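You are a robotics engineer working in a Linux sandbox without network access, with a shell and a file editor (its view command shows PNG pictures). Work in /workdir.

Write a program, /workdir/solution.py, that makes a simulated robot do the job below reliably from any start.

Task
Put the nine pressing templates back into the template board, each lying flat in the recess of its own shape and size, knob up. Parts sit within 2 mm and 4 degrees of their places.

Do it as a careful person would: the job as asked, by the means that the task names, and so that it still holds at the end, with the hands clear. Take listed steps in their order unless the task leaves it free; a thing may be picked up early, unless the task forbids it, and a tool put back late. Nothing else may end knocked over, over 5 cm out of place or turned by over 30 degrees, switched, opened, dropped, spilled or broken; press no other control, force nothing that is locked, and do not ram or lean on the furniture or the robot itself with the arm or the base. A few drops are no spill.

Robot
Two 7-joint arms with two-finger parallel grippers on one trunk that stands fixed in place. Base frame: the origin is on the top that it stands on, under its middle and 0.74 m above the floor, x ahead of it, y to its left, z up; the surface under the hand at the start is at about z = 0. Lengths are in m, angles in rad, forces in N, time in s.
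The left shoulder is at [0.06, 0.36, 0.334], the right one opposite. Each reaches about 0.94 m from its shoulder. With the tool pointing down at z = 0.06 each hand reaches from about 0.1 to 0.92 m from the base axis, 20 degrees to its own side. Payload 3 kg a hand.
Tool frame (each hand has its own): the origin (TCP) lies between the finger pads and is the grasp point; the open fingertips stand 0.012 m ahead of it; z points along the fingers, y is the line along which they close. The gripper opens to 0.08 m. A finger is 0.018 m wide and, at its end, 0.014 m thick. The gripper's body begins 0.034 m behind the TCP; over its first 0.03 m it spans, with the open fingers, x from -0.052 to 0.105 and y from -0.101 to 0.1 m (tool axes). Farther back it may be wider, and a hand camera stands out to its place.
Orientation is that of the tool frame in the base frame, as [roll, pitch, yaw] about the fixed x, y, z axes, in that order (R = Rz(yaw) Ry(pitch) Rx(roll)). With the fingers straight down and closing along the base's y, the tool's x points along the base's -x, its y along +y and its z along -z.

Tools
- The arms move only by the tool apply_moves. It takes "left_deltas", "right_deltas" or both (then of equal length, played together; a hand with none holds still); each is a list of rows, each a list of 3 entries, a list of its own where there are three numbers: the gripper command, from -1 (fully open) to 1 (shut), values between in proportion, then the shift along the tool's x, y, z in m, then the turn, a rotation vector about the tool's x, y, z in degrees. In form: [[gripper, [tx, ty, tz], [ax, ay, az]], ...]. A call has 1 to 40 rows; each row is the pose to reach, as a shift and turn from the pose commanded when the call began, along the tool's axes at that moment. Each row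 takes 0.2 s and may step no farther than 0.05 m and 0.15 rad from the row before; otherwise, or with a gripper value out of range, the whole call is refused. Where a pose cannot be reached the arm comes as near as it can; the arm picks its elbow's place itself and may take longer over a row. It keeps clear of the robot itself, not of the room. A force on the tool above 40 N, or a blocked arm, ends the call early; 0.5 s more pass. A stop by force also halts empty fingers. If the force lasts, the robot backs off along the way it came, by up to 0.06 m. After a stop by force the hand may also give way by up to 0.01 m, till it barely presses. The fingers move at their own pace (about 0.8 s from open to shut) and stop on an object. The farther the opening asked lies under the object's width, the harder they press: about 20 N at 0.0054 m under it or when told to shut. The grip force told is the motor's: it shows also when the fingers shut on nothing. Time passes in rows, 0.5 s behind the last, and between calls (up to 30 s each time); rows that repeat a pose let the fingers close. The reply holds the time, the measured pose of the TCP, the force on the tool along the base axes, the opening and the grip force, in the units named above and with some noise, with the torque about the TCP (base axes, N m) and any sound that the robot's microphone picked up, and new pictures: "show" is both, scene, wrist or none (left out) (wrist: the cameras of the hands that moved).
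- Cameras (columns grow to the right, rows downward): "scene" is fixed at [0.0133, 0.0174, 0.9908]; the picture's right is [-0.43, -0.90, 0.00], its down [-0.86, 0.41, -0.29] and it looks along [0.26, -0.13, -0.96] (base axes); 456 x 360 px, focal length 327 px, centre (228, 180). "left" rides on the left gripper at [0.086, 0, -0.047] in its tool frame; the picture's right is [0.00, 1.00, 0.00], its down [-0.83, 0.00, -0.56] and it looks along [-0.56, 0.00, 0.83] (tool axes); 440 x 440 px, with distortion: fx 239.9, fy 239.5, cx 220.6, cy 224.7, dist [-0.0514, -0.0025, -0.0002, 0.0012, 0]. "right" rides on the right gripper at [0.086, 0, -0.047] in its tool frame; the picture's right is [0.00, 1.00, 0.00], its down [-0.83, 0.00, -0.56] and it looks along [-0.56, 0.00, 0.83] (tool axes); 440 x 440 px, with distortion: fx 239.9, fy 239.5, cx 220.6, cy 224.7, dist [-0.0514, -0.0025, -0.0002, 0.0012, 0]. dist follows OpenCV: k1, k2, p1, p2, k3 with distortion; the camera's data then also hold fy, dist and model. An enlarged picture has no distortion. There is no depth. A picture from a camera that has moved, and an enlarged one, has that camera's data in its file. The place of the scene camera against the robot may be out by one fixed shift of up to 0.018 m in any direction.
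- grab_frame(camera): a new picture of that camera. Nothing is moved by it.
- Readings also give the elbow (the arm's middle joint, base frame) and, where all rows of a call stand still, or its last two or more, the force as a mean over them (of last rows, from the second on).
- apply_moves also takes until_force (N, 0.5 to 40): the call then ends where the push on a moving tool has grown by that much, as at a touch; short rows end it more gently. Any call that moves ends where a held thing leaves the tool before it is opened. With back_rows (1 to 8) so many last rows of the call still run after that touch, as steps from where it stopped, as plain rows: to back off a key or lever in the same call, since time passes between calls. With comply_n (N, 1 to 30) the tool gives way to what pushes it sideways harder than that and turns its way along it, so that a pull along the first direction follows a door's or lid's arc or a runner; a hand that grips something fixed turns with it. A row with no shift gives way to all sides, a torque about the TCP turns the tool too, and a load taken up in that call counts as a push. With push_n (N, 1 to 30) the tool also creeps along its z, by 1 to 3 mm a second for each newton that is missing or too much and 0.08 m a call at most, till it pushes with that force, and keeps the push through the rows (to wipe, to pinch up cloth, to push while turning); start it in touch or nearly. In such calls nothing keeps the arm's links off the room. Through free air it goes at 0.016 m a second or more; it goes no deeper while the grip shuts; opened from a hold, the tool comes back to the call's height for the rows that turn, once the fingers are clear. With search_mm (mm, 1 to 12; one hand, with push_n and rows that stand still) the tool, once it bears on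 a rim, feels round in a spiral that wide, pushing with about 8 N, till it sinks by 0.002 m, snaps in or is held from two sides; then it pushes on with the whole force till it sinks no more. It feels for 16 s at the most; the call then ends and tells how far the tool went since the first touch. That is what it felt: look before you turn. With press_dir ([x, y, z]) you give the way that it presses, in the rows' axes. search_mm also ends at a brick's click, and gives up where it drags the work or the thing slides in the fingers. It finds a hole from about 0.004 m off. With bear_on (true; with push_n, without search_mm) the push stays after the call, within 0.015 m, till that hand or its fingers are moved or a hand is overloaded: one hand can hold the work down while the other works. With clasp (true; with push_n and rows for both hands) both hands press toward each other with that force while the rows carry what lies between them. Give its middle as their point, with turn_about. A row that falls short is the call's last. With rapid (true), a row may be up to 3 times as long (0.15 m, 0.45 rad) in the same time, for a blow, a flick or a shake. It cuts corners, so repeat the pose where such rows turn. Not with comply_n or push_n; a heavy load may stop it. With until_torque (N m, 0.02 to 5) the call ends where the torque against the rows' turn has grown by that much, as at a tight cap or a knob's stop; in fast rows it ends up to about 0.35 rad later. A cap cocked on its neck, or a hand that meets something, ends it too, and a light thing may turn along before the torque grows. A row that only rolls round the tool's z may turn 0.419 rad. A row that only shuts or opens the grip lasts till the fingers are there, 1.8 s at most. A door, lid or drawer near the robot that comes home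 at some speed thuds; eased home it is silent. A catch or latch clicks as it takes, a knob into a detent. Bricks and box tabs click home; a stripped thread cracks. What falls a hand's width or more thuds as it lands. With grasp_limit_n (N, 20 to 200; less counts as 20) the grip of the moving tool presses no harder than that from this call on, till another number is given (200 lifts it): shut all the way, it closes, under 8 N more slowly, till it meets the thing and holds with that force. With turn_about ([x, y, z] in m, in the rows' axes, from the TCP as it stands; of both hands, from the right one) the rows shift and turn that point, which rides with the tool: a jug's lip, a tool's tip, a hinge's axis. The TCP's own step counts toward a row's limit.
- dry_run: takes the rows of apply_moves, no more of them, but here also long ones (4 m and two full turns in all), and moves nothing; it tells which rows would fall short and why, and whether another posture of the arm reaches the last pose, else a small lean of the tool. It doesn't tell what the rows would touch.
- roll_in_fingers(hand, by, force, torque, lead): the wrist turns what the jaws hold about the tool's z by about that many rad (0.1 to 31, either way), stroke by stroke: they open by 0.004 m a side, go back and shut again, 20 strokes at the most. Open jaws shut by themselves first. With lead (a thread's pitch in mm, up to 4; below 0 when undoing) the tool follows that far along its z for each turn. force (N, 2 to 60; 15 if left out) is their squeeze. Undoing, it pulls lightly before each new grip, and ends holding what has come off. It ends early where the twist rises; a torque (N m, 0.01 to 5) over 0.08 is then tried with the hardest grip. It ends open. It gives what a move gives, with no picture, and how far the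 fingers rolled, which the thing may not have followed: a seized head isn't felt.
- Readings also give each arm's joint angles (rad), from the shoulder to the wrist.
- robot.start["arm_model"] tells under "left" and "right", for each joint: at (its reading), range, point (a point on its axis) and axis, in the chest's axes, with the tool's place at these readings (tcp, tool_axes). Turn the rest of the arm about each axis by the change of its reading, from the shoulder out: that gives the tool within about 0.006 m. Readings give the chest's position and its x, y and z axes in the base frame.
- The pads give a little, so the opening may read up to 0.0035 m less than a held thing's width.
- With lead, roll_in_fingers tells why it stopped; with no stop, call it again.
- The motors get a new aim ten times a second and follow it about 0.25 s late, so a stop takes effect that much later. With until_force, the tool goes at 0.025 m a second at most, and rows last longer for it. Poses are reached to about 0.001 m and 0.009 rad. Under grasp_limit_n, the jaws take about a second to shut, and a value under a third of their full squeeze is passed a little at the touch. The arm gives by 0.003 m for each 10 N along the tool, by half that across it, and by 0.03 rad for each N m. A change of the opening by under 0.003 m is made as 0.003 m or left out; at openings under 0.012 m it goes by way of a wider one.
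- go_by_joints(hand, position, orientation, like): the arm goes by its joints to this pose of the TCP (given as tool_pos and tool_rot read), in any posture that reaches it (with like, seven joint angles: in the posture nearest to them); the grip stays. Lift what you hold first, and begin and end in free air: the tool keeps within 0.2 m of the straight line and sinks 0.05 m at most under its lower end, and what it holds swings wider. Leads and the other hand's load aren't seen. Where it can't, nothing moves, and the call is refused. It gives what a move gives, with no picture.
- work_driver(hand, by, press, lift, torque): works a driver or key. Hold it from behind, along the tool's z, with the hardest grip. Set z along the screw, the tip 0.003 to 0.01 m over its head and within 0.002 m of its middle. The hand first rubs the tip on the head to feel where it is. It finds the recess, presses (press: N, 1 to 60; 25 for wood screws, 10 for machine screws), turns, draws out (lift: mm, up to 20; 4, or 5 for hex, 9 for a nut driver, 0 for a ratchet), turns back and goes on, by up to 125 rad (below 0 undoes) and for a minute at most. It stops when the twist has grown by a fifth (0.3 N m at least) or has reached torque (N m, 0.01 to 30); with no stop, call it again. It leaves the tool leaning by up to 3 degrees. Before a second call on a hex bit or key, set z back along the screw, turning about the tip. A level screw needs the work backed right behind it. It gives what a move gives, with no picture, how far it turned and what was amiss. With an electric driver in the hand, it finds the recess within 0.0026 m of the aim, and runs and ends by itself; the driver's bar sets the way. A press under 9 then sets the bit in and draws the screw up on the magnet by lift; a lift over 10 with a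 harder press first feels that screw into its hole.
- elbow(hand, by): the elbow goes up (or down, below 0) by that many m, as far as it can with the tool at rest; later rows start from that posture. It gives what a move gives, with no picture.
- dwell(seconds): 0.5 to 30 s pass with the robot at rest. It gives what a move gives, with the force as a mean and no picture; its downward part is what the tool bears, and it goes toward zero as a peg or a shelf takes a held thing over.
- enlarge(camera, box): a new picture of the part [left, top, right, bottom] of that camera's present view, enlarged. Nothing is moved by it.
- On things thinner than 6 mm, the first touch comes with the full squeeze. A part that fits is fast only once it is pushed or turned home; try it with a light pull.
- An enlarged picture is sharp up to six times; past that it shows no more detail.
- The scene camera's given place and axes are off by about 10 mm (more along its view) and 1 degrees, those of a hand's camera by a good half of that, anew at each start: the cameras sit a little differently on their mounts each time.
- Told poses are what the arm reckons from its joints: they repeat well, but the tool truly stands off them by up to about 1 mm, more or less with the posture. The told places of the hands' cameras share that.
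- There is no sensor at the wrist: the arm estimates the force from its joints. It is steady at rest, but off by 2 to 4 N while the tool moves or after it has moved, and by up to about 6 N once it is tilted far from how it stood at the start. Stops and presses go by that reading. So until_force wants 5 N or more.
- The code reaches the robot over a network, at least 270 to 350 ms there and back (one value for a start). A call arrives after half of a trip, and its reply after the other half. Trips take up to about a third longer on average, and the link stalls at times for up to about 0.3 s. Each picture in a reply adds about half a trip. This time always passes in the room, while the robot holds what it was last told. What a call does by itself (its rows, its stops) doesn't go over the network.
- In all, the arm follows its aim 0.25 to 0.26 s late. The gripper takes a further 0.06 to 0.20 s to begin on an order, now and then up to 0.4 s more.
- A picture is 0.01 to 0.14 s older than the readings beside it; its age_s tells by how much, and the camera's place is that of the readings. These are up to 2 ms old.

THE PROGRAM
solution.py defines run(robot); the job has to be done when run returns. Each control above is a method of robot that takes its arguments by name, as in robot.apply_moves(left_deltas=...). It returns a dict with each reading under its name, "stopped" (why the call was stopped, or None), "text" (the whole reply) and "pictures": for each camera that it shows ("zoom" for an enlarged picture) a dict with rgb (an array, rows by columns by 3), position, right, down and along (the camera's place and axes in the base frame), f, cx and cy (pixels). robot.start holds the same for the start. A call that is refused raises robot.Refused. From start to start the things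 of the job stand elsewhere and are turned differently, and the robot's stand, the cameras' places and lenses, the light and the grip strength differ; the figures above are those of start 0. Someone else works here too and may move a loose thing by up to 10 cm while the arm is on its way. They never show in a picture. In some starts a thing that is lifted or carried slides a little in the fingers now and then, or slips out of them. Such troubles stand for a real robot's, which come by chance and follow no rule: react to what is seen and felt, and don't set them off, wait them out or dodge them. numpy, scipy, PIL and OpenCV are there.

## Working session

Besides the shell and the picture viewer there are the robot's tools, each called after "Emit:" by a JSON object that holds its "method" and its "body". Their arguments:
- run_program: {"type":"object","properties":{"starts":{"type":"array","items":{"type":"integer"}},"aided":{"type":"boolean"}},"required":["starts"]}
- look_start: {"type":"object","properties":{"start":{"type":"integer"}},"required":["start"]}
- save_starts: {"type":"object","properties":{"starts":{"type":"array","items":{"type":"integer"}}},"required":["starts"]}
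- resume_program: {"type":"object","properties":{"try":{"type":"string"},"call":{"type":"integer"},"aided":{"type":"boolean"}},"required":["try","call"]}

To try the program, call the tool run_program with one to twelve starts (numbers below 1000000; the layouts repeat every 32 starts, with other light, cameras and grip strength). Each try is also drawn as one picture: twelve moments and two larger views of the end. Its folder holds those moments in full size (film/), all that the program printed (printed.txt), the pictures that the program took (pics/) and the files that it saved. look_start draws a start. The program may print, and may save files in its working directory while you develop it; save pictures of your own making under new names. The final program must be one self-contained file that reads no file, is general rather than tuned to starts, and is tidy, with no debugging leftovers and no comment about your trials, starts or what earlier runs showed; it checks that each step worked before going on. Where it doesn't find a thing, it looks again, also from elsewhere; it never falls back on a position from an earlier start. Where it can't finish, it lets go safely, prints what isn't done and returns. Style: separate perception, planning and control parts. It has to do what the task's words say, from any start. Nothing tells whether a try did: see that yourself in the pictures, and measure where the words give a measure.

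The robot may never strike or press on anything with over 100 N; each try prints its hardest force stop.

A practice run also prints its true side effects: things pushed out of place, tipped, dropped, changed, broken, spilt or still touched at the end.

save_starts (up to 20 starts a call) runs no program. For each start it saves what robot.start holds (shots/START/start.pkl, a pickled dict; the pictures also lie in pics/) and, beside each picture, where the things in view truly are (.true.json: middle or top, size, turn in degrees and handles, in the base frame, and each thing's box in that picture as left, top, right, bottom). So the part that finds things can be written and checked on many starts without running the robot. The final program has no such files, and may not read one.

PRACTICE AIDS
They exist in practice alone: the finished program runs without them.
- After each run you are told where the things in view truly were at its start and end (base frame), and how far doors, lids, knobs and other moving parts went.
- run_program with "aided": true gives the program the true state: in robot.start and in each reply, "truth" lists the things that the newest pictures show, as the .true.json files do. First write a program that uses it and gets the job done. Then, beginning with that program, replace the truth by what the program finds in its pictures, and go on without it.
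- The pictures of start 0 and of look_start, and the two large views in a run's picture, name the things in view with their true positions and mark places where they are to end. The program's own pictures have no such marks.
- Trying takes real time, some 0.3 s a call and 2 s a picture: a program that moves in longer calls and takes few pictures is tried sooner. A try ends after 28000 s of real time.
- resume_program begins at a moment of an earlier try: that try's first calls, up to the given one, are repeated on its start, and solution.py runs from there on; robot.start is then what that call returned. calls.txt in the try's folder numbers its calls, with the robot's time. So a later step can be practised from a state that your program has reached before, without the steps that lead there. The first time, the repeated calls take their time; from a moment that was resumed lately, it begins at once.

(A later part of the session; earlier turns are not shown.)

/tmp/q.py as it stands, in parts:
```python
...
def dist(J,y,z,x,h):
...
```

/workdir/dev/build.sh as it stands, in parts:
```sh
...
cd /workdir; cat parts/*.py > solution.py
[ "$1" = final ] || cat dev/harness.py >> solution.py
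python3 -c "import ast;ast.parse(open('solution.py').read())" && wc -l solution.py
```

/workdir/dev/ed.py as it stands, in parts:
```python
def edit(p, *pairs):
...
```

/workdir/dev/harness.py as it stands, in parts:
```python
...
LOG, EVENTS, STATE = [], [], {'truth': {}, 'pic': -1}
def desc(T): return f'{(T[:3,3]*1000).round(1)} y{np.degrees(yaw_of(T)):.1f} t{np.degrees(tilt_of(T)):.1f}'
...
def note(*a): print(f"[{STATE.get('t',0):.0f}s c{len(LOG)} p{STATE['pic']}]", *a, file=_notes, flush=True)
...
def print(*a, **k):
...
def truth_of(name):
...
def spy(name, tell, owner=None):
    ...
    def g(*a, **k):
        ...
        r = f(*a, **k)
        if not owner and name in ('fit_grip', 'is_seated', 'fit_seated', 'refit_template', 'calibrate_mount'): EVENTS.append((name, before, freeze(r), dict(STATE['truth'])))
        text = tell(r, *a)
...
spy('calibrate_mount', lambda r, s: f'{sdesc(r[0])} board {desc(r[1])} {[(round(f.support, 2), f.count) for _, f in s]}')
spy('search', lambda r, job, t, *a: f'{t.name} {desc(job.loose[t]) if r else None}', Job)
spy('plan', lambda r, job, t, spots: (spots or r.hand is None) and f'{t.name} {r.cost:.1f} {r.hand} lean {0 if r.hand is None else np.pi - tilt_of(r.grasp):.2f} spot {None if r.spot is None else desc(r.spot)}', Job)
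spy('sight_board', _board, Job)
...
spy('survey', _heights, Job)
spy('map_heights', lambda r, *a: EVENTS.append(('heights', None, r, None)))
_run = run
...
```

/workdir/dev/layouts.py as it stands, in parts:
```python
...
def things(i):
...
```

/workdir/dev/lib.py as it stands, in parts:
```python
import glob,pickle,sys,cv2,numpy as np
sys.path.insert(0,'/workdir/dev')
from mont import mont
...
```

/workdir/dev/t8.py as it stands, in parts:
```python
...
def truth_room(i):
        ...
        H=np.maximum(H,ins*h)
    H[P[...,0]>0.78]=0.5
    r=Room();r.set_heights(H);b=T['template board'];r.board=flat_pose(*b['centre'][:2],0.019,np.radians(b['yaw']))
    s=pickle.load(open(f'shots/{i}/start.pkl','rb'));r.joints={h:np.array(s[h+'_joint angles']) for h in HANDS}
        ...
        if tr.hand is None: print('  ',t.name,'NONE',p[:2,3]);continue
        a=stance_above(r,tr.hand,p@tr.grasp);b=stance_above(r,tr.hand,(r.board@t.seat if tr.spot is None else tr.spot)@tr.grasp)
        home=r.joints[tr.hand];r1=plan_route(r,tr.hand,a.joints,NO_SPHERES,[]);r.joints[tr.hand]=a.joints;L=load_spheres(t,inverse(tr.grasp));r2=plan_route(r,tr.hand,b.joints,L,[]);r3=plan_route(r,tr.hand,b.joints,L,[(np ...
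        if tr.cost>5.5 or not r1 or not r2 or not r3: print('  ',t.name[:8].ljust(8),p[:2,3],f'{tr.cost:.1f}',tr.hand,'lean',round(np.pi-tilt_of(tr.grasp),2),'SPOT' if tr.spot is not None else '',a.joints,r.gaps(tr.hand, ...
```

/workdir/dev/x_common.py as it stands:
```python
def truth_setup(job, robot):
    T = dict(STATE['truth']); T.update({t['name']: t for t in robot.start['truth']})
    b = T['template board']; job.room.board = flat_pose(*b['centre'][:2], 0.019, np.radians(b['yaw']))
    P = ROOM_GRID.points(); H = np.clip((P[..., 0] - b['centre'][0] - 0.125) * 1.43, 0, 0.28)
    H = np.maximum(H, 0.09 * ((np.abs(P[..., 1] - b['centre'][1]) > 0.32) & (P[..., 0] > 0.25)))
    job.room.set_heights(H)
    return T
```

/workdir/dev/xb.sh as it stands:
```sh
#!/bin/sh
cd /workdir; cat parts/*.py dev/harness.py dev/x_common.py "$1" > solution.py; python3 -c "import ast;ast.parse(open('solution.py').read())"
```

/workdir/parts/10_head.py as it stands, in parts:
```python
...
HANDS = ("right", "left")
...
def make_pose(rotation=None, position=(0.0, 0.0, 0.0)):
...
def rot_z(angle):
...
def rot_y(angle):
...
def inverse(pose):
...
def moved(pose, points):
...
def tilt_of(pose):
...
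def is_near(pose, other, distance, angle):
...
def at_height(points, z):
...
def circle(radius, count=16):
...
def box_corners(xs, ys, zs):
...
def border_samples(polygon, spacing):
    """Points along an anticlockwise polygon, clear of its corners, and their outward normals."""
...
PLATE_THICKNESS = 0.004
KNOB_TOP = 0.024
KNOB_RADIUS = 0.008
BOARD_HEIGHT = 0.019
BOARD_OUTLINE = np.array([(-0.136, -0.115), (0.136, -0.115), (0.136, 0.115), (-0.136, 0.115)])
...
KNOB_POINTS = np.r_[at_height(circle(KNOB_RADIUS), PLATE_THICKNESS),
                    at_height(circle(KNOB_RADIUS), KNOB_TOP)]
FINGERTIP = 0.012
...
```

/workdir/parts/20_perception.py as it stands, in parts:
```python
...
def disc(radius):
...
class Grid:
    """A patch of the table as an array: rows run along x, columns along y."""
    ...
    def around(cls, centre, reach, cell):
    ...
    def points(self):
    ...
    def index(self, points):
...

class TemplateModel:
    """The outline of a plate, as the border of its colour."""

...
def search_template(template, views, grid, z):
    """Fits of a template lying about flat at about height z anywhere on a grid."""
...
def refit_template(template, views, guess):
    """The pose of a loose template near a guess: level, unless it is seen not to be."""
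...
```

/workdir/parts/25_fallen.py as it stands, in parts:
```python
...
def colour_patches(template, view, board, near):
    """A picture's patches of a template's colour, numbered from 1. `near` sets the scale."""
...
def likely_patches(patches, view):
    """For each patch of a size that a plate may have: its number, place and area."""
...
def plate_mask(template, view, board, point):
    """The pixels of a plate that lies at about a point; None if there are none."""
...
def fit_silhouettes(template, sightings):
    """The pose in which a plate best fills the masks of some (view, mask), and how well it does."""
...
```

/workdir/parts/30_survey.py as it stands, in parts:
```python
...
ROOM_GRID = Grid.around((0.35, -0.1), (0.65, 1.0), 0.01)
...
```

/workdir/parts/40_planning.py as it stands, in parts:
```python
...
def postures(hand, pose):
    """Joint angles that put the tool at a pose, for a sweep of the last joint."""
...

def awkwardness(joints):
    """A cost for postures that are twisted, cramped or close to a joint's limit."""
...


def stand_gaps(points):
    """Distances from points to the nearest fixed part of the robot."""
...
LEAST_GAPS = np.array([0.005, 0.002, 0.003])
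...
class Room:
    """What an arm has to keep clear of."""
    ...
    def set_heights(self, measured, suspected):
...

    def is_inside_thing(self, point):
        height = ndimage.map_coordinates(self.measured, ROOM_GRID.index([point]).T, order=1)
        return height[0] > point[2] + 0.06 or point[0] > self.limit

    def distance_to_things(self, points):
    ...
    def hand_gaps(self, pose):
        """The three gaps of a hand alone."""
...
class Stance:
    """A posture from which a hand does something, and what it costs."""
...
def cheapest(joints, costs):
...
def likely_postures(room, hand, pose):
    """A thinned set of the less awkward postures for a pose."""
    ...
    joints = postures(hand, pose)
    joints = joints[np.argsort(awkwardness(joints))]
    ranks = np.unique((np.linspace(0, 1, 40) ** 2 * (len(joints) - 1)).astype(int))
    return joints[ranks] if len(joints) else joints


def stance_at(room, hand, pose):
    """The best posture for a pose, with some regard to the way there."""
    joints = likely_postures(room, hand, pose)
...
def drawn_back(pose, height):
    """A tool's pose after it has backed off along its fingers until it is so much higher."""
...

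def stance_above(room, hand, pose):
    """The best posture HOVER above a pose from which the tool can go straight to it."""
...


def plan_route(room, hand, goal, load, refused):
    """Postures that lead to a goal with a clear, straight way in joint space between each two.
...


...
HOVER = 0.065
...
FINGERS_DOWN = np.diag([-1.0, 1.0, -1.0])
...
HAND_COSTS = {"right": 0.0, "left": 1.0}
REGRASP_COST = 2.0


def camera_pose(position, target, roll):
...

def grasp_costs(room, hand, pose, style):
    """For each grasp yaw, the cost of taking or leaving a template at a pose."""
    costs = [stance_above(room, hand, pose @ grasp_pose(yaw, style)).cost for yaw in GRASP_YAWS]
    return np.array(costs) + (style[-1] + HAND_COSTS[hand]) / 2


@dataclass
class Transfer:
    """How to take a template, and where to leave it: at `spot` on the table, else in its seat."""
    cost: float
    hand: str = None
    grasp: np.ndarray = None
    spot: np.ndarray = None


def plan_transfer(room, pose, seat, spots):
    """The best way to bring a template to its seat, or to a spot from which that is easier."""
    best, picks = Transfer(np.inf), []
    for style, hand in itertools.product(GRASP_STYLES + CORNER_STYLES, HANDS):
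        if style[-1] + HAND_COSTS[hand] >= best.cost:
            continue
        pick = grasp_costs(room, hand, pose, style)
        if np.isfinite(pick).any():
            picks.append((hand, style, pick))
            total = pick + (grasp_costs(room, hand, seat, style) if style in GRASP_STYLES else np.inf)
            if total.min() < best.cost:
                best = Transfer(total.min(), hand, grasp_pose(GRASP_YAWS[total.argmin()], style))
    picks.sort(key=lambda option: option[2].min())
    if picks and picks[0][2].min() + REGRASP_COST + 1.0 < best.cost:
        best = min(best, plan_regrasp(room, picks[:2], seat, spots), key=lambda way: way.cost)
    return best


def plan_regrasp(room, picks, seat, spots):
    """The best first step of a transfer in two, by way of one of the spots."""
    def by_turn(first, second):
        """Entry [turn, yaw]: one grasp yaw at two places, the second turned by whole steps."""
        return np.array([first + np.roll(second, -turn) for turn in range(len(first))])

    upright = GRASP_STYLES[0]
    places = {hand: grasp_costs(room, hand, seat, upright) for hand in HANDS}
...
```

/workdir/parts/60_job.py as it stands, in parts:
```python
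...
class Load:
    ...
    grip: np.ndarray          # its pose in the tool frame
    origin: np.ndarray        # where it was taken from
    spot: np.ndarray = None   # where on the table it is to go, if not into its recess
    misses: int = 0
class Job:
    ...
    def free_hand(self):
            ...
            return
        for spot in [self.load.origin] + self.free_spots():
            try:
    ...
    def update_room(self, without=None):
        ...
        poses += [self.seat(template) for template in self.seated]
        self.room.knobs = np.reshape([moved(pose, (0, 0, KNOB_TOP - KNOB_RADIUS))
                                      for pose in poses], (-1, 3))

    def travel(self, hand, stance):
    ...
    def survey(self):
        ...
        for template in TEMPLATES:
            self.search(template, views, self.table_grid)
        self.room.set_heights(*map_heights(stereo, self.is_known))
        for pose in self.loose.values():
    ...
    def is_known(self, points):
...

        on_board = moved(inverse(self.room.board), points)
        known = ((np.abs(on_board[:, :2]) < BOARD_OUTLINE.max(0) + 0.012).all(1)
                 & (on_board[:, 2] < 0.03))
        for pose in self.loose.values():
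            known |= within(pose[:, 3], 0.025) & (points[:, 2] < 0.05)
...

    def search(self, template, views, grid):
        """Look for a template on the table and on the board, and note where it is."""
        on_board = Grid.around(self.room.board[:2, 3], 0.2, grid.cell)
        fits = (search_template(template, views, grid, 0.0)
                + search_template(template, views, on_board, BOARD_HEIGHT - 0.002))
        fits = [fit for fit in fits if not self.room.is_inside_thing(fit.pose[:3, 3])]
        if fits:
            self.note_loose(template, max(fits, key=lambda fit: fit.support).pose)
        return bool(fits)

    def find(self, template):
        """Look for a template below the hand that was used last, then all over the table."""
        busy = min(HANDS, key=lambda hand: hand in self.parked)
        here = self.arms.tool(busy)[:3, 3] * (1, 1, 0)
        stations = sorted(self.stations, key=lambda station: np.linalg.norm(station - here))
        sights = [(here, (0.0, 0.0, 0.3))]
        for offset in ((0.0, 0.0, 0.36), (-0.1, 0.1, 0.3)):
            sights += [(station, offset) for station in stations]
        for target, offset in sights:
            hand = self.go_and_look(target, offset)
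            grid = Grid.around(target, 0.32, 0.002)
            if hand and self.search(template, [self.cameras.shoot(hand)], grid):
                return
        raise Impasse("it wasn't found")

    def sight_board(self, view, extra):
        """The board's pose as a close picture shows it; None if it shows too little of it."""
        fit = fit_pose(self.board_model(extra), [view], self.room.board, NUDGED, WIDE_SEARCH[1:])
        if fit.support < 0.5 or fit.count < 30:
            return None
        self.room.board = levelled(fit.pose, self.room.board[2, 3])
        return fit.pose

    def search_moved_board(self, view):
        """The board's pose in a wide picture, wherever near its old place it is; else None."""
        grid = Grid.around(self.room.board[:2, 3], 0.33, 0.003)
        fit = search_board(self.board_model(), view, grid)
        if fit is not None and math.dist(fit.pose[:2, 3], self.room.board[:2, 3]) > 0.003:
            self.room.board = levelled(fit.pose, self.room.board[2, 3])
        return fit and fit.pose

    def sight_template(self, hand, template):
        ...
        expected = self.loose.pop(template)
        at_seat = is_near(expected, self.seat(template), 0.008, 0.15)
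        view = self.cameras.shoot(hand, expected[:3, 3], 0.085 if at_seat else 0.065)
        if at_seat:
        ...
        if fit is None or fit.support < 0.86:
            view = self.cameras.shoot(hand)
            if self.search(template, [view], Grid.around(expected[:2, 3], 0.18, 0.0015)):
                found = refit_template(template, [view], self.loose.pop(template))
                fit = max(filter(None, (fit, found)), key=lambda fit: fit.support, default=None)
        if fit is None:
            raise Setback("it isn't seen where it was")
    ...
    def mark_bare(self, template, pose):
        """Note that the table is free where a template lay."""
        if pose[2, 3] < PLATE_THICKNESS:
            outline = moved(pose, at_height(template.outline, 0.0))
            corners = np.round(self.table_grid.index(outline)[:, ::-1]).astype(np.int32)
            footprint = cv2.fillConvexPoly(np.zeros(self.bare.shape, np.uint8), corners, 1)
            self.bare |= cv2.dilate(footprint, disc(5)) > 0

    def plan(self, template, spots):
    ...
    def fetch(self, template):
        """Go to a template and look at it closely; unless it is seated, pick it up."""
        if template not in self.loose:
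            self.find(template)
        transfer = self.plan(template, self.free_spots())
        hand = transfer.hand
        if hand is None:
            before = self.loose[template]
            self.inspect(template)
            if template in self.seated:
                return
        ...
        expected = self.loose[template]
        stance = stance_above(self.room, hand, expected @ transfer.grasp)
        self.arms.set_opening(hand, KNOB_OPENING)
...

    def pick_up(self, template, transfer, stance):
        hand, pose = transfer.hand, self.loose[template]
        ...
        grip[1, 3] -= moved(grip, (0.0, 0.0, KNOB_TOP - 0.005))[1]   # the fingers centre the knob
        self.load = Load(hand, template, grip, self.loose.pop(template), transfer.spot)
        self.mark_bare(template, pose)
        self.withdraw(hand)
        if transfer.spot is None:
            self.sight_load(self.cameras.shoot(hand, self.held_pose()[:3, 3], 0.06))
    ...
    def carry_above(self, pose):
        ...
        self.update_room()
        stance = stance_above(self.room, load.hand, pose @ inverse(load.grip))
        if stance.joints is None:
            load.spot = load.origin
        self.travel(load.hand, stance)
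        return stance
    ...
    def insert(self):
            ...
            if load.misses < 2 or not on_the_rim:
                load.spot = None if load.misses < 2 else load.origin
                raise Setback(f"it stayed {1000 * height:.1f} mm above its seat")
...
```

View /workdir/view/a.png

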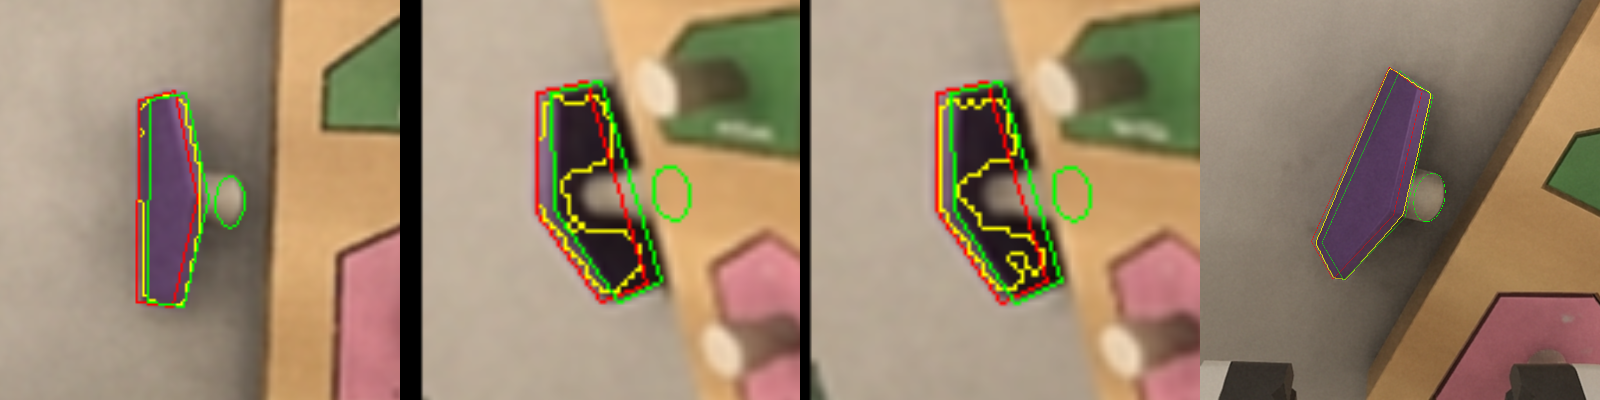

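```bash
cd /workdir && cat > /tmp/e.py <<'E'
import sys; sys.path.insert(0,'/workdir/dev')
from ed import edit
edit('parts/40_planning.py',
('''def awkwardness(joints):''','''def is_flipped(joints):
    """Whether the forearm is twisted so far that the wrist bends the other way."""
    return np.abs(joints[..., 4]) > np.pi / 2


def awkwardness(joints):'''),
('''    def is_inside_thing(self, point):
        height = ndimage.map_coordinates(self.measured, ROOM_GRID.index([point]).T, order=1)
        return height[0] > point[2] + 0.06 or point[0] > self.limit
''','''    def over_board(self, points, margin=0.0):
        local = moved(inverse(self.board), points)
        return (np.abs(local[..., :2]) < BOARD_OUTLINE.max(0) + margin).all(-1)

    def may_hold(self, point):
        """Whether a template can be at a point, which rules out those printed on things."""
        height = ndimage.map_coordinates(self.measured, ROOM_GRID.index([point]).T, order=1)[0]
        return (height < point[2] + 0.06 and point[0] < self.limit and stand_gaps(point) > -0.04
                and not (self.over_board(point) and point[2] < BOARD_HEIGHT / 2))
'''),
('''    joints = joints[np.argsort(awkwardness(joints))]
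    ranks = np.unique((np.linspace(0, 1, 40) ** 2 * (len(joints) - 1)).astype(int))
    return joints[ranks] if len(joints) else joints
''','''    joints = joints[np.argsort(awkwardness(joints))]
    chosen = []
    for kind in (joints[~is_flipped(joints)], joints[is_flipped(joints)]):
        ranks = np.unique((np.linspace(0, 1, 26) ** 2 * (len(kind) - 1)).astype(int))
        chosen.append(kind[ranks] if len(kind) else kind)
    return np.concatenate(chosen)
'''),
(('def stance_above','def plan_route'),'''def stances_above(room, hand, pose):
    """With the wrist not flipped and flipped: the best posture HOVER above a pose from which the
    tool can go straight to it."""
    low = likely_postures(room, hand, pose)
    high = postures(hand, drawn_back(pose, HOVER)) if len(low) else low
    if not len(high):
        return [Stance(np.inf)] * 2
    apart = cdist(low, high, "chebyshev")
    high = high[(apart + 0.3 * awkwardness(high)).argmin(1)]
    change = np.abs(high - low).max(1)
    costs = (0.6, 0.4) @ room.costs(hand, np.r_[low, high]).reshape(2, -1) + change ** 2
    return [cheapest(high, np.where((change < 0.9) & (is_flipped(high) == flipped), costs, np.inf))
            for flipped in (False, True)]


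def stance_above(room, hand, pose, flipped):
    """The best of those postures, with a preference for one way of the wrist."""
    stances = stances_above(room, hand, pose)
    liked, other = stances[int(flipped)], stances[1 - int(flipped)]
    return liked if liked.cost <= other.cost + FLIP_COST else other


'''),
('REGRASP_COST = 2.0\n','REGRASP_COST = 2.0\nFLIP_COST = 3.0   # flipping the wrist swings a load high and wide\n'),
(('def grasp_costs',None),'''def grasp_costs(room, hand, pose, style):
    """Entry [wrist flipped, grasp yaw]: the cost of taking or leaving a template at a pose."""
    costs = [[stance.cost for stance in stances_above(room, hand, pose @ grasp_pose(yaw, style))]
             for yaw in GRASP_YAWS]
    return np.transpose(costs) + (style[-1] + HAND_COSTS[hand]) / 2


def on_arrival(costs):
    """Grasp costs for a hand that comes with its wrist one way and may have to flip it."""
    return np.minimum(costs, costs[::-1] + FLIP_COST)


@dataclass
class Transfer:
    """How to take a template, and where to leave it: at `spot` on the table, else in its seat."""
    cost: float
    hand: str = None
    grasp: np.ndarray = None
    flipped: bool = False
    spot: np.ndarray = None


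def plan_transfer(room, pose, seat, spots):
    """The best way to bring a template to its seat, or to a spot from which that is easier."""
    best, picks = Transfer(np.inf), []
    for style, hand in itertools.product(GRASP_STYLES + CORNER_STYLES, HANDS):
        if style[-1] + HAND_COSTS[hand] >= best.cost:
            continue
        pick = grasp_costs(room, hand, pose, style)
        if np.isfinite(pick).any():
            picks.append((hand, style, pick))
        if np.isfinite(pick).any() and style in GRASP_STYLES:
            total = pick + on_arrival(grasp_costs(room, hand, seat, style))
            flipped, yaw = np.unravel_index(total.argmin(), total.shape)
            if total.min() < best.cost:
                best = Transfer(total.min(), hand, grasp_pose(GRASP_YAWS[yaw], style), flipped)
    picks.sort(key=lambda option: option[2].min())
    if picks and picks[0][2].min() + REGRASP_COST + 1.0 < best.cost:
        best = min(best, plan_regrasp(room, picks[:2], seat, spots), key=lambda way: way.cost)
    return best


def plan_regrasp(room, picks, seat, spots):
    """The best first step of a transfer in two, by way of one of the spots."""
    def by_turn(first, second):
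        """Entry [turn, wrist, yaw]: one grasp at two places, the second turned by whole steps."""
        second = on_arrival(second)
        return np.array([first + np.roll(second, -turn, 1) for turn in range(len(GRASP_YAWS))])

    upright = GRASP_STYLES[0]
    places = {hand: grasp_costs(room, hand, seat, upright) for hand in HANDS}
    finisher = min(HANDS, key=lambda hand: places[hand].min())
    best = Transfer(np.inf)
    for spot in spots:
        again = grasp_costs(room, finisher, spot, upright)
        rest = by_turn(places[finisher], again).min((1, 2), keepdims=True)
        for hand, style, pick in picks:
            if rest.min() + pick.min() + REGRASP_COST < best.cost:
                same = hand == finisher and style == upright
                leave = again if same else grasp_costs(room, hand, spot, style)
                total = by_turn(pick, leave) + rest + REGRASP_COST
                turn, flipped, yaw = np.unravel_index(total.argmin(), total.shape)
                if total.min() < best.cost:
                    best = Transfer(total.min(), hand, grasp_pose(GRASP_YAWS[yaw], style), flipped,
                                    spot @ make_pose(rot_z(GRASP_YAWS[turn])))
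    return best


# ---------------------------------------------------------------------------
# Planning: rolling a toppled template back onto its underside
# ---------------------------------------------------------------------------

TOPPLED = 1.0            # the tilt from which a template counts as toppled
ASTRIDE_OPENING = 0.026  # lets the knob pass between the fingers
# How far the fingertips reach below the plate's upper edge, and what that costs.
STROKE_DEPTHS = ((0.010, 0.0), (0.005, 2.0))


@dataclass
class Stroke:
    """Poses of the tool that push a plate's upper edge up and over."""
    cost: float
    hand: str = None
    stance: Stance = None
    opening: float = None
    poses: list = None


def rolling_path(template, pose, heading, depth):
    """The opening for the fingers, and the way of their tips' leading edge as they roll a
    template along a heading: from just behind the plate to beyond where it stands."""
    rim = border_samples(template.outline, 0.002)[0]
    body = np.r_[at_height(rim, 0.0), at_height(rim, PLATE_THICKNESS), KNOB_POINTS]
    frame = make_pose(rot_z(heading), moved(pose, (0.0, 0.0, KNOB_TOP / 2)))
    along, across, up = moved(inverse(frame) @ pose, body).T
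    opening = ASTRIDE_OPENING
    if up[np.abs(across) > opening / 2 + 0.002].max(initial=-np.inf) < up.max() - 0.01:
        opening = 0.0
    met = (np.abs(np.abs(across) - opening / 2 - 0.007) < 0.007) & (body[:, 2] <= PLATE_THICKNESS)
    section, path = along + 1j * up, []
    for _ in np.arange(0.8, tilt_of(pose), 0.05):
        tip = section[met].imag.max() - depth
        path.append((section[met & (section.imag > tip)].real.min() + 0.002, 0.0, tip))
        pivot = section[section.imag.argmin()]
        section = pivot + (section - pivot) * np.exp(-0.05j)
        section += 1j * (up.min() - section.imag.min())
    path = np.maximum.accumulate(path)[np.linspace(0, len(path) - 1, 7).astype(int)]
    return opening, moved(frame, np.r_[path[:1] - (0.007, 0, 0), path, path[-1:] + (0.008, 0, 0)])


def stroke_poses(path, heading, rotation, depth):
    """Poses of the tool, turned in a given way, whose fingertips lead along a path."""
    ends = box_corners((-0.009, 0.009), (0.0,), (FINGERTIP, FINGERTIP - depth)) @ rotation.T
    way = rot_z(heading)[:, 0]
    offset = way * (ends @ way).max() + (0.0, 0.0, ends[:, 2].min())
    return [make_pose(rotation, point - offset) for point in path]


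def plan_stroke(room, template, pose):
    """The best stroke: away from the knob's side if there is room, else one that shifts it."""
    away, options = -pose[:2, 2], []
    for turn, (depth, depth_cost), (lean, *_, lean_cost), side, hand in itertools.product(
            np.arange(-7, 9) * np.pi / 8, STROKE_DEPTHS, GRASP_STYLES + CORNER_STYLES[:3],
            (0.0, np.pi), HANDS):
        cost = 5 * np.linalg.norm(away) * abs(turn) + depth_cost + lean_cost + HAND_COSTS[hand]
        options.append((cost, math.atan2(away[1], away[0]) + turn, depth, lean, side, hand))
    best = Stroke(np.inf)
    for cost, heading, depth, lean, side, hand in sorted(options):
        if cost >= best.cost:
            break
        opening, path = rolling_path(template, pose, heading, depth)
        poses = stroke_poses(path, heading, rot_z(heading + side) @ FINGERS_DOWN @ rot_y(lean), depth)
        if all((room.hand_gaps(step) > LEAST_GAPS).all() for step in poses):
            for stance, end in zip(*(stances_above(room, hand, poses[k]) for k in (0, -1))):
                if cost + (stance.cost + end.cost) / 2 < best.cost:
                    best = Stroke(cost + (stance.cost + end.cost) / 2, hand, stance, opening, poses)
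    return best
'''))
edit('parts/60_job.py',
('''    origin: np.ndarray        # where it was taken from
''','''    refuge: np.ndarray        # where it can be laid down if need be
'''),
('for spot in [self.load.origin] + self.free_spots():','for spot in [self.load.refuge] + self.free_spots():'),
('            load.spot = load.origin\n        self.travel','            load.spot = load.refuge\n        self.travel'),
('None if load.misses < 2 else load.origin','None if load.misses < 2 else load.refuge'),
('''        self.room.knobs = np.reshape([moved(pose, (0, 0, KNOB_TOP - KNOB_RADIUS))
                                      for pose in poses], (-1, 3))
''','''        knobs = [moved(pose, (0.0, 0.0, KNOB_TOP - KNOB_RADIUS)) for pose in poses]
        for template, pose in self.loose.items():
            if template is not without and tilt_of(pose) > 0.2:
                knobs += list(moved(pose, at_height(0.8 * template.outline, 0.0)))
        self.room.knobs = np.reshape(knobs, (-1, 3))
'''),
('''            self.search(template, views, self.table_grid)
''','''            fit = self.search(template, views, self.table_grid)
            if fit is not None:
                self.loose[template] = fit.pose
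'''),
('''        on_board = moved(inverse(self.room.board), points)
        known = ((np.abs(on_board[:, :2]) < BOARD_OUTLINE.max(0) + 0.012).all(1)
                 & (on_board[:, 2] < 0.03))
''','''        known = self.room.over_board(points, 0.012) & (points[:, 2] < 0.05)
'''),
(('    def search(self','    def sight_board'),'''    def search(self, template, views, grid):
        """The best fit of a template lying flat on the table or on the board, if there is one."""
        on_board = Grid.around(self.room.board[:2, 3], 0.2, grid.cell)
        fits = (search_template(template, views, grid, 0.0)
                + search_template(template, views, on_board, BOARD_HEIGHT - 0.002))
        return best_fit(fit for fit in fits if self.room.may_hold(fit.pose[:3, 3]))

    def search_closely(self, template, view, place, reach):
        fit = self.search(template, [view], Grid.around(place, reach, 0.0015))
        return fit and refit_template(template, [view], fit.pose)

    def clues(self, template, view, target):
        """Places near a target at which a wide picture may show a template, the likeliest first."""
        patches = colour_patches(template, view, self.room.board, target)
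        places = sorted((place for _, place, _ in likely_patches(patches, view)
                         if math.dist(place, target) < 0.35 and self.room.may_hold(place)),
                        key=lambda place: math.dist(place, target))
        fit = self.search(template, [view], Grid.around(target, 0.32, 0.002))
        return places if fit is None else [fit.pose[:3, 3]] + places

    def examine(self, template, place):
        """Look closely at a place, from all sides unless the template plainly lies flat there.
        Returns the template's pose, or None."""
        flat, sightings = None, []
        for offset in at_height(np.r_[[(0.0, 0.0)], circle(-0.1, 3)], 0.18):
            hand = self.go_and_look(place, offset)
            if hand is None:
                continue
            view = self.cameras.shoot(hand, place, 0.08)
            mask = plate_mask(template, view, self.room.board, place)
            if not sightings:
                flat = self.search_closely(template, view, place, 0.09)
                if mask is None or (flat is not None and flat.support > 0.92):
                    break
            if mask is not None:
                sightings.append((view, mask))
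        if len(sightings) > 1:
            pose, agreement = fit_silhouettes(template, sightings)
            if agreement > 0.75:
                return pose
        return flat.pose if flat is not None and flat.support > 0.7 else None

    def find(self, template):
        """Look for a template below the hand that was used last, then all over the table."""
        busy = min(HANDS, key=lambda hand: hand in self.parked)
        here = self.arms.tool(busy)[:3, 3] * (1, 1, 0)
        stations = sorted(self.stations, key=lambda station: np.linalg.norm(station - here))
        sights, examined = [(here, (0.0, 0.0, 0.3))], []
        for offset in ((0.0, 0.0, 0.36), (-0.1, 0.1, 0.3)):
            sights += [(station, offset) for station in stations]
        for target, offset in sights:
            hand = self.go_and_look(target, offset)
            for place in self.clues(template, self.cameras.shoot(hand), target)[:3] if hand else ():
                if all(math.dist(place, other) > 0.03 for other in examined):
                    examined.append(place)
                    pose = self.examine(template, place)
                    if pose is not None:
                        self.note_loose(template, pose)
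                        return
        raise Impasse("it wasn't found")

'''),
('''        at_seat = is_near(expected, self.seat(template), 0.008, 0.15)
''','''        at_seat = is_near(expected, self.seat(template), 0.011, 0.2)
'''),
('''            view = self.cameras.shoot(hand)
            if self.search(template, [view], Grid.around(expected[:2, 3], 0.18, 0.0015)):
                found = refit_template(template, [view], self.loose.pop(template))
                fit = max(filter(None, (fit, found)), key=lambda fit: fit.support, default=None)
''','''            found = self.search_closely(template, self.cameras.shoot(hand), expected[:3, 3], 0.18)
            fit = best_fit((fit, found))
'''),
('''        """Go to a template and look at it closely; unless it is seated, pick it up."""
        if template not in self.loose:
            self.find(template)
        transfer = self.plan(template, self.free_spots())
''','''        """Go to a template and look at it closely; unless it is seated, pick it up.
        A toppled one is only turned over."""
        if template not in self.loose:
            self.find(template)
        if tilt_of(self.loose[template]) > TOPPLED:
            self.turn_over(template)
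            return
        transfer = self.plan(template, self.free_spots())
'''),
('stance_above(self.room, hand, expected @ transfer.grasp)','stance_above(self.room, hand, expected @ transfer.grasp, transfer.flipped)'),
('''    def pick_up(self''','''    def turn_over(self, template):
        """Roll a toppled template onto its underside; afterwards it has to be found again."""
        self.update_room(without=template)
        stroke = plan_stroke(self.room, template, self.loose[template])
        if stroke.hand is None:
            raise Impasse("no way to turn it over was found")
        hand, start = stroke.hand, stroke.poses[0]
        self.arms.set_opening(hand, stroke.opening)
        self.travel(hand, stroke.stance)
        del self.loose[template]
        self.descend(hand, stroke.stance, drawn_back(start, 0.02), start, pace=0.004)
        if not is_near(self.arms.tool(hand), start, 0.003, 0.03):
            self.room.balked.append((hand, stroke.stance.joints))
            raise Setback("the hand didn't get down behind it")
        self.arms.move(hand, *stroke.poses[1:], pace=0.004, until_force=TOUCH_FORCE)
        self.withdraw(hand)

    def pick_up(self'''),
('''        self.load = Load(hand, template, grip, self.loose.pop(template), transfer.spot)
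        self.mark_bare(template, pose)
        self.withdraw(hand)
''','''        del self.loose[template]
        if pose[2, 3] < PLATE_THICKNESS and tilt_of(pose) < 0.05:
            self.mark_bare(template, pose)
            refuge = pose
        else:
            refuge = next(iter(self.free_spots(1)), pose)
        self.load = Load(hand, template, grip, refuge, transfer.spot)
        self.withdraw(hand)
        if not self.arms.holds_knob(hand):
            raise Setback("the fingers are empty")
'''),
('''        if pose[2, 3] < PLATE_THICKNESS:
            outline = moved(pose, at_height(template.outline, 0.0))
            corners = np.round(self.table_grid.index(outline)[:, ::-1]).astype(np.int32)
            footprint = cv2.fillConvexPoly(np.zeros(self.bare.shape, np.uint8), corners, 1)
            self.bare |= cv2.dilate(footprint, disc(5)) > 0
''','''        outline = moved(pose, at_height(template.outline, 0.0))
        corners = np.round(self.table_grid.index(outline)[:, ::-1]).astype(np.int32)
        footprint = cv2.fillConvexPoly(np.zeros(self.bare.shape, np.uint8), corners, 1)
        self.bare |= cv2.dilate(footprint, disc(5)) > 0
'''),
('''        stance = stance_above(self.room, load.hand, pose @ inverse(load.grip))
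''','''        stance = stance_above(self.room, load.hand, pose @ inverse(load.grip),
                              is_flipped(self.arms.joints(load.hand)))
'''))
edit('parts/20_perception.py',
('''class TemplateModel:''','''def best_fit(fits):
    return max(filter(None, fits), key=lambda fit: fit.support, default=None)


class TemplateModel:'''))
edit('dev/harness.py',
("""spy('search', lambda r, job, t, *a: f'{t.name} {desc(job.loose[t]) if r else None}', Job)""",
"""spy('search', lambda r, job, t, *a: f'{t.name} {r and desc(r.pose)} {r and round(r.support, 2)}', Job)
spy('clues', lambda r, job, t, *a: f'{t.name} {np.array(r).round(3).tolist()} {truth_of(t.name)}', Job)
spy('examine', lambda r, job, t, p: f'{t.name} at {p} -> {None if r is None else desc(r)} {truth_of(t.name)}', Job)
spy('fit_silhouettes', lambda r, t, s: f'{t.name} {len(s)} views {r[1]:.2f} {None if r[0] is None else desc(r[0])}')
spy('plan_stroke', lambda r, room, t, p: f'{t.name} {r.cost:.1f} {r.hand} open {r.opening} ' + ('' if r.hand is None else f'{desc(r.poses[0])} -> {desc(r.poses[-1])}'))"""),
("'refit_template', 'calibrate_mount'): EVENTS","'refit_template', 'calibrate_mount', 'fit_silhouettes'): EVENTS"),
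("{r.hand} lean","{r.hand} flip {int(r.flipped)} lean"),
("spy('map_heights', lambda r, *a: EVENTS.append(('heights', None, r, None)))","spy('map_heights', lambda r, *a: EVENTS.append(('heights', None, np.maximum(*r), None)))"))
edit('dev/t8.py',
("    H[P[...,0]>0.78]=0.5\n    r=Room();r.set_heights(H);b=T['template board'];","    r=Room();r.set_heights(H,0*H);b=T['template board'];r.limit=b['centre'][0]+WORK_DEPTH;"),
("a=stance_above(r,tr.hand,p@tr.grasp);b=stance_above(r,tr.hand,(r.board@t.seat if tr.spot is None else tr.spot)@tr.grasp)","a=stance_above(r,tr.hand,p@tr.grasp,tr.flipped);b=stance_above(r,tr.hand,(r.board@t.seat if tr.spot is None else tr.spot)@tr.grasp,tr.flipped);fl=is_flipped(a.joints)!=is_flipped(b.joints)"),
("if tr.cost>5.5 or","if tr.cost>5.5 or fl or"),
("'SPOT' if tr.spot is not None else '',","'SPOT' if tr.spot is not None else '','FLIP'*int(fl),"))
E
python3 /tmp/e.py && sh dev/build.sh && (python3 dev/t8.py 12 6 3 22 26 0 > /tmp/a.txt 2>&1 & python3 dev/t8.py 29 8 25 5 11 17 > /tmp/b.txt 2>&1; wait; cat /tmp/a.txt /tmp/b.txt)
```

```text
2443 solution.py
start 12 [ 0.32 -0.45] 9
   flap     [ 0.13 -0.46] 10.0 right lean 1.0 SPOT  [-0.78  0.27 -0.29  2.57  0.12  1.31 -0.05] [30.31  5.84 10.91] 1 1 1 0.6 4.9
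start 6 [ 0.4  -0.42] 8
   large po [ 0.17 -0.49] 6.9 right lean 0.2   [-1.02  0.2   0.41  2.75  2.81 -0.42  0.03] [25.89  7.45  4.62] 2 4 5 1.4 3.0
   flap     [ 0.21 -0.38] 10.4 right lean 0.2  FLIP [ 0.53  0.22 -0.76  2.79 -2.8  -0.42 -0.4 ] [22.13  7.45  3.18] 2 3 4 1.5 4.7
start 3 [ 0.41 -0.2 ] 9
start 22 [ 0.4  -0.13] 9
start 26 [ 0.4  -0.23] 9
start 0 [ 0.4  -0.12] 9
   round po [0.1  0.04] 5.6 right lean 0.85 SPOT  [-0.45  0.77  1.25  2.78  0.32  0.32  1.03] [27.16  7.72  7.12] 3 2 2 1.5 5.9
start 29 [ 0.39 -0.28] 9
   small po [ 0.21 -0.42] 7.9 right lean 0.2   [-0.29  0.18 -0.35  2.77 -2.82 -0.41  0.03] [24.72  6.67  3.86] 2 4 5 1.2 2.3
start 8 [ 0.4  -0.32] 9
   large po [ 0.22 -0.41] 6.8 right lean 0.2   [ 0.38  0.24 -0.76  2.75 -2.8  -0.44 -0.45] [22.27  7.18  4.28] 2 6 5 1.3 23.3
start 25 [ 0.4  -0.09] 9
   placket  [ 0.1  -0.24] 7.0 right lean 1.0 SPOT  [0.74 0.27 0.31 2.58 0.02 1.3  0.1 ] [28.31  7.18  4.32] 2 1 1 0.9 5.2
start 5 [ 0.35 -0.1 ] 9
   large po [ 0.2  -0.35] 5.7 right lean 0.85 SPOT  [-0.52  0.1   0.12  2.78  0.26  1.1   0.1 ] [8.71 7.72 6.89] 1 2 2 1.4 4.6
start 11 [ 0.4  -0.12] 9
start 17 [ 0.39 -0.14] 9
```

```bash
cd /workdir && cat > dev/e29.py <<'E'
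RNG = np.random.default_rng(1)
class Dropper(Job):
    dropped = set()
    def insert(self):
        load = self.load
        if load.template in self.dropped:
            return super().insert()
        self.dropped.add(load.template); self.update_room()
        for _ in range(200):
            spots = self.free_spots()
            if RNG.random() < 0.35: p = moved(self.room.board, np.r_[RNG.uniform(-1, 1, 2) * (0.13, 0.11), 0])
            else: p = spots[RNG.integers(len(spots))][:3, 3]
            pose = make_pose(rot_z(RNG.uniform(0, 6.3)) @ FINGERS_DOWN @ rot_y(RNG.uniform(0.7, 1.2)), p + (0, 0, RNG.uniform(0.09, 0.2)))
            st = stance_at(self.room, load.hand, pose)
            if st.cost < 3.5: break
        self.travel(load.hand, st)
        note('TEST DROP', load.template.name, desc(self.held_pose()))
        self.arms.set_opening(load.hand, KNOB_OPENING); self.arms.rest()
        raise Setback('test drop')
def _run(robot):
    global RNG
    RNG = np.random.default_rng(int(robot.start['left_tool_pos'][0] * 1e4))
    job = Dropper(robot)
    try: job.run()
    except Setback as s: print('Stopped early', s)
    finally: job.finish()
E
sh dev/xb.sh dev/e29.py
```

```text
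(no output)
```

Emit:
{"method": "run_program", "body": {"starts": [24], "aided": true}}

```text
start 24: the program ran to its end; ended at 3089 s after 1768 calls; force stops 0; side effects: tb collar b on the floor; picture: runs/018_start24/film.png
truly, at the start (base frame, m): template board middle [0.398, -0.136, 0.01], turned -88.0 degrees; cuff template middle [0.301, -0.36, 0.012], turned 67.0 degrees; placket template middle [0.151, -0.204, 0.012], turned 106.0 degrees; flap template middle [0.329, 0.058, 0.012], turned -126.0 degrees; red collar template middle [0.228, -0.216, 0.012], turned -98.0 degrees; round pocket template middle [0.408, 0.113, 0.012], turned 169.0 degrees; green collar template middle [0.217, 0.01, 0.012], turned -163.0 degrees; small pocket template middle [0.491, -0.332, 0.012], turned 134.0 degrees; medium pocket template middle [0.089, -0.003, 0.012], turned 88.0 degrees; large pocket template middle [0.191, -0.356, 0.012], turned 160.0 degrees; template leaflet middle [0.641, -0.115, 0.133], turned -90.0 degrees; brass punch middle [0.498, -0.5, 0.038], turned -90.0 degrees; black punch middle [0.498, -0.55, 0.038], turned -90.0 degrees; black die middle [0.446, -0.5, 0.024], turned -90.0 degrees; brass die middle [0.446, -0.55, 0.024], turned -90.0 degrees; punch block middle [0.472, -0.525, 0.012], turned -90.0 degrees
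truly, at the end (base frame, m): template board middle [0.398, -0.136, 0.01], turned -88.0 degrees; cuff template middle [0.322, -0.049, 0.026], turned -88.0 degrees; placket template middle [0.323, -0.138, 0.026], turned -88.0 degrees; flap template middle [0.325, -0.225, 0.026], turned -88.0 degrees; red collar template middle [0.255, 0.23, 0.013], turned 91.0 degrees; round pocket template middle [0.398, -0.136, 0.026], turned -88.0 degrees; green collar template middle [-0.245, -0.418, -0.728], turned 103.0 degrees; small pocket template middle [0.469, -0.046, 0.026], turned -89.0 degrees; medium pocket template middle [0.472, -0.134, 0.026], turned -88.0 degrees; large pocket template middle [0.526, -0.07, 0.025], turned 84.0 degrees; black punch middle [0.498, -0.55, 0.038], turned -90.0 degrees; brass punch middle [0.498, -0.5, 0.038], turned -90.0 degrees; brass die middle [0.446, -0.55, 0.024], turned -90.0 degrees; black die middle [0.446, -0.5, 0.024], turned -90.0 degrees; punch block middle [0.472, -0.525, 0.012], turned -90.0 degrees; slug pan middle [0.345, -0.614, 0.007], turned -96.0 degrees
round pocket: test drop
round pocket: it has left the fingers
round pocket: in its recess
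green collar: test drop
green collar: it has left the fingers
green collar: it wasn't found
flap: test drop
flap: it has left the fingers
flap: in its recess
small pocket: test drop
small pocket: it has left the fingers
red collar: it doesn't lie where it was seen before
red collar: test drop
red collar: it has left the fingers
on the way to a viewpoint: no route was found
cuff: test drop
cuff: it has left the fingers
cuff: in its recess
placket: test drop
placket: it has left the fingers
placket: in its recess
medium pocket: test drop
medium pocket: it has left the fingers
medium pocket: in its recess
large pocket: test drop
large pocket: it has left the fingers
large pocket: no way to take it was found
large pocket: no way to take it was found
small pocket: in its recess
green collar: it wasn't found
large pocket: no way to take it was found
red collar: no route was found
red collar: no route was found
green collar: it wasn't found
Not done: large pocket, red collar, green collar
```

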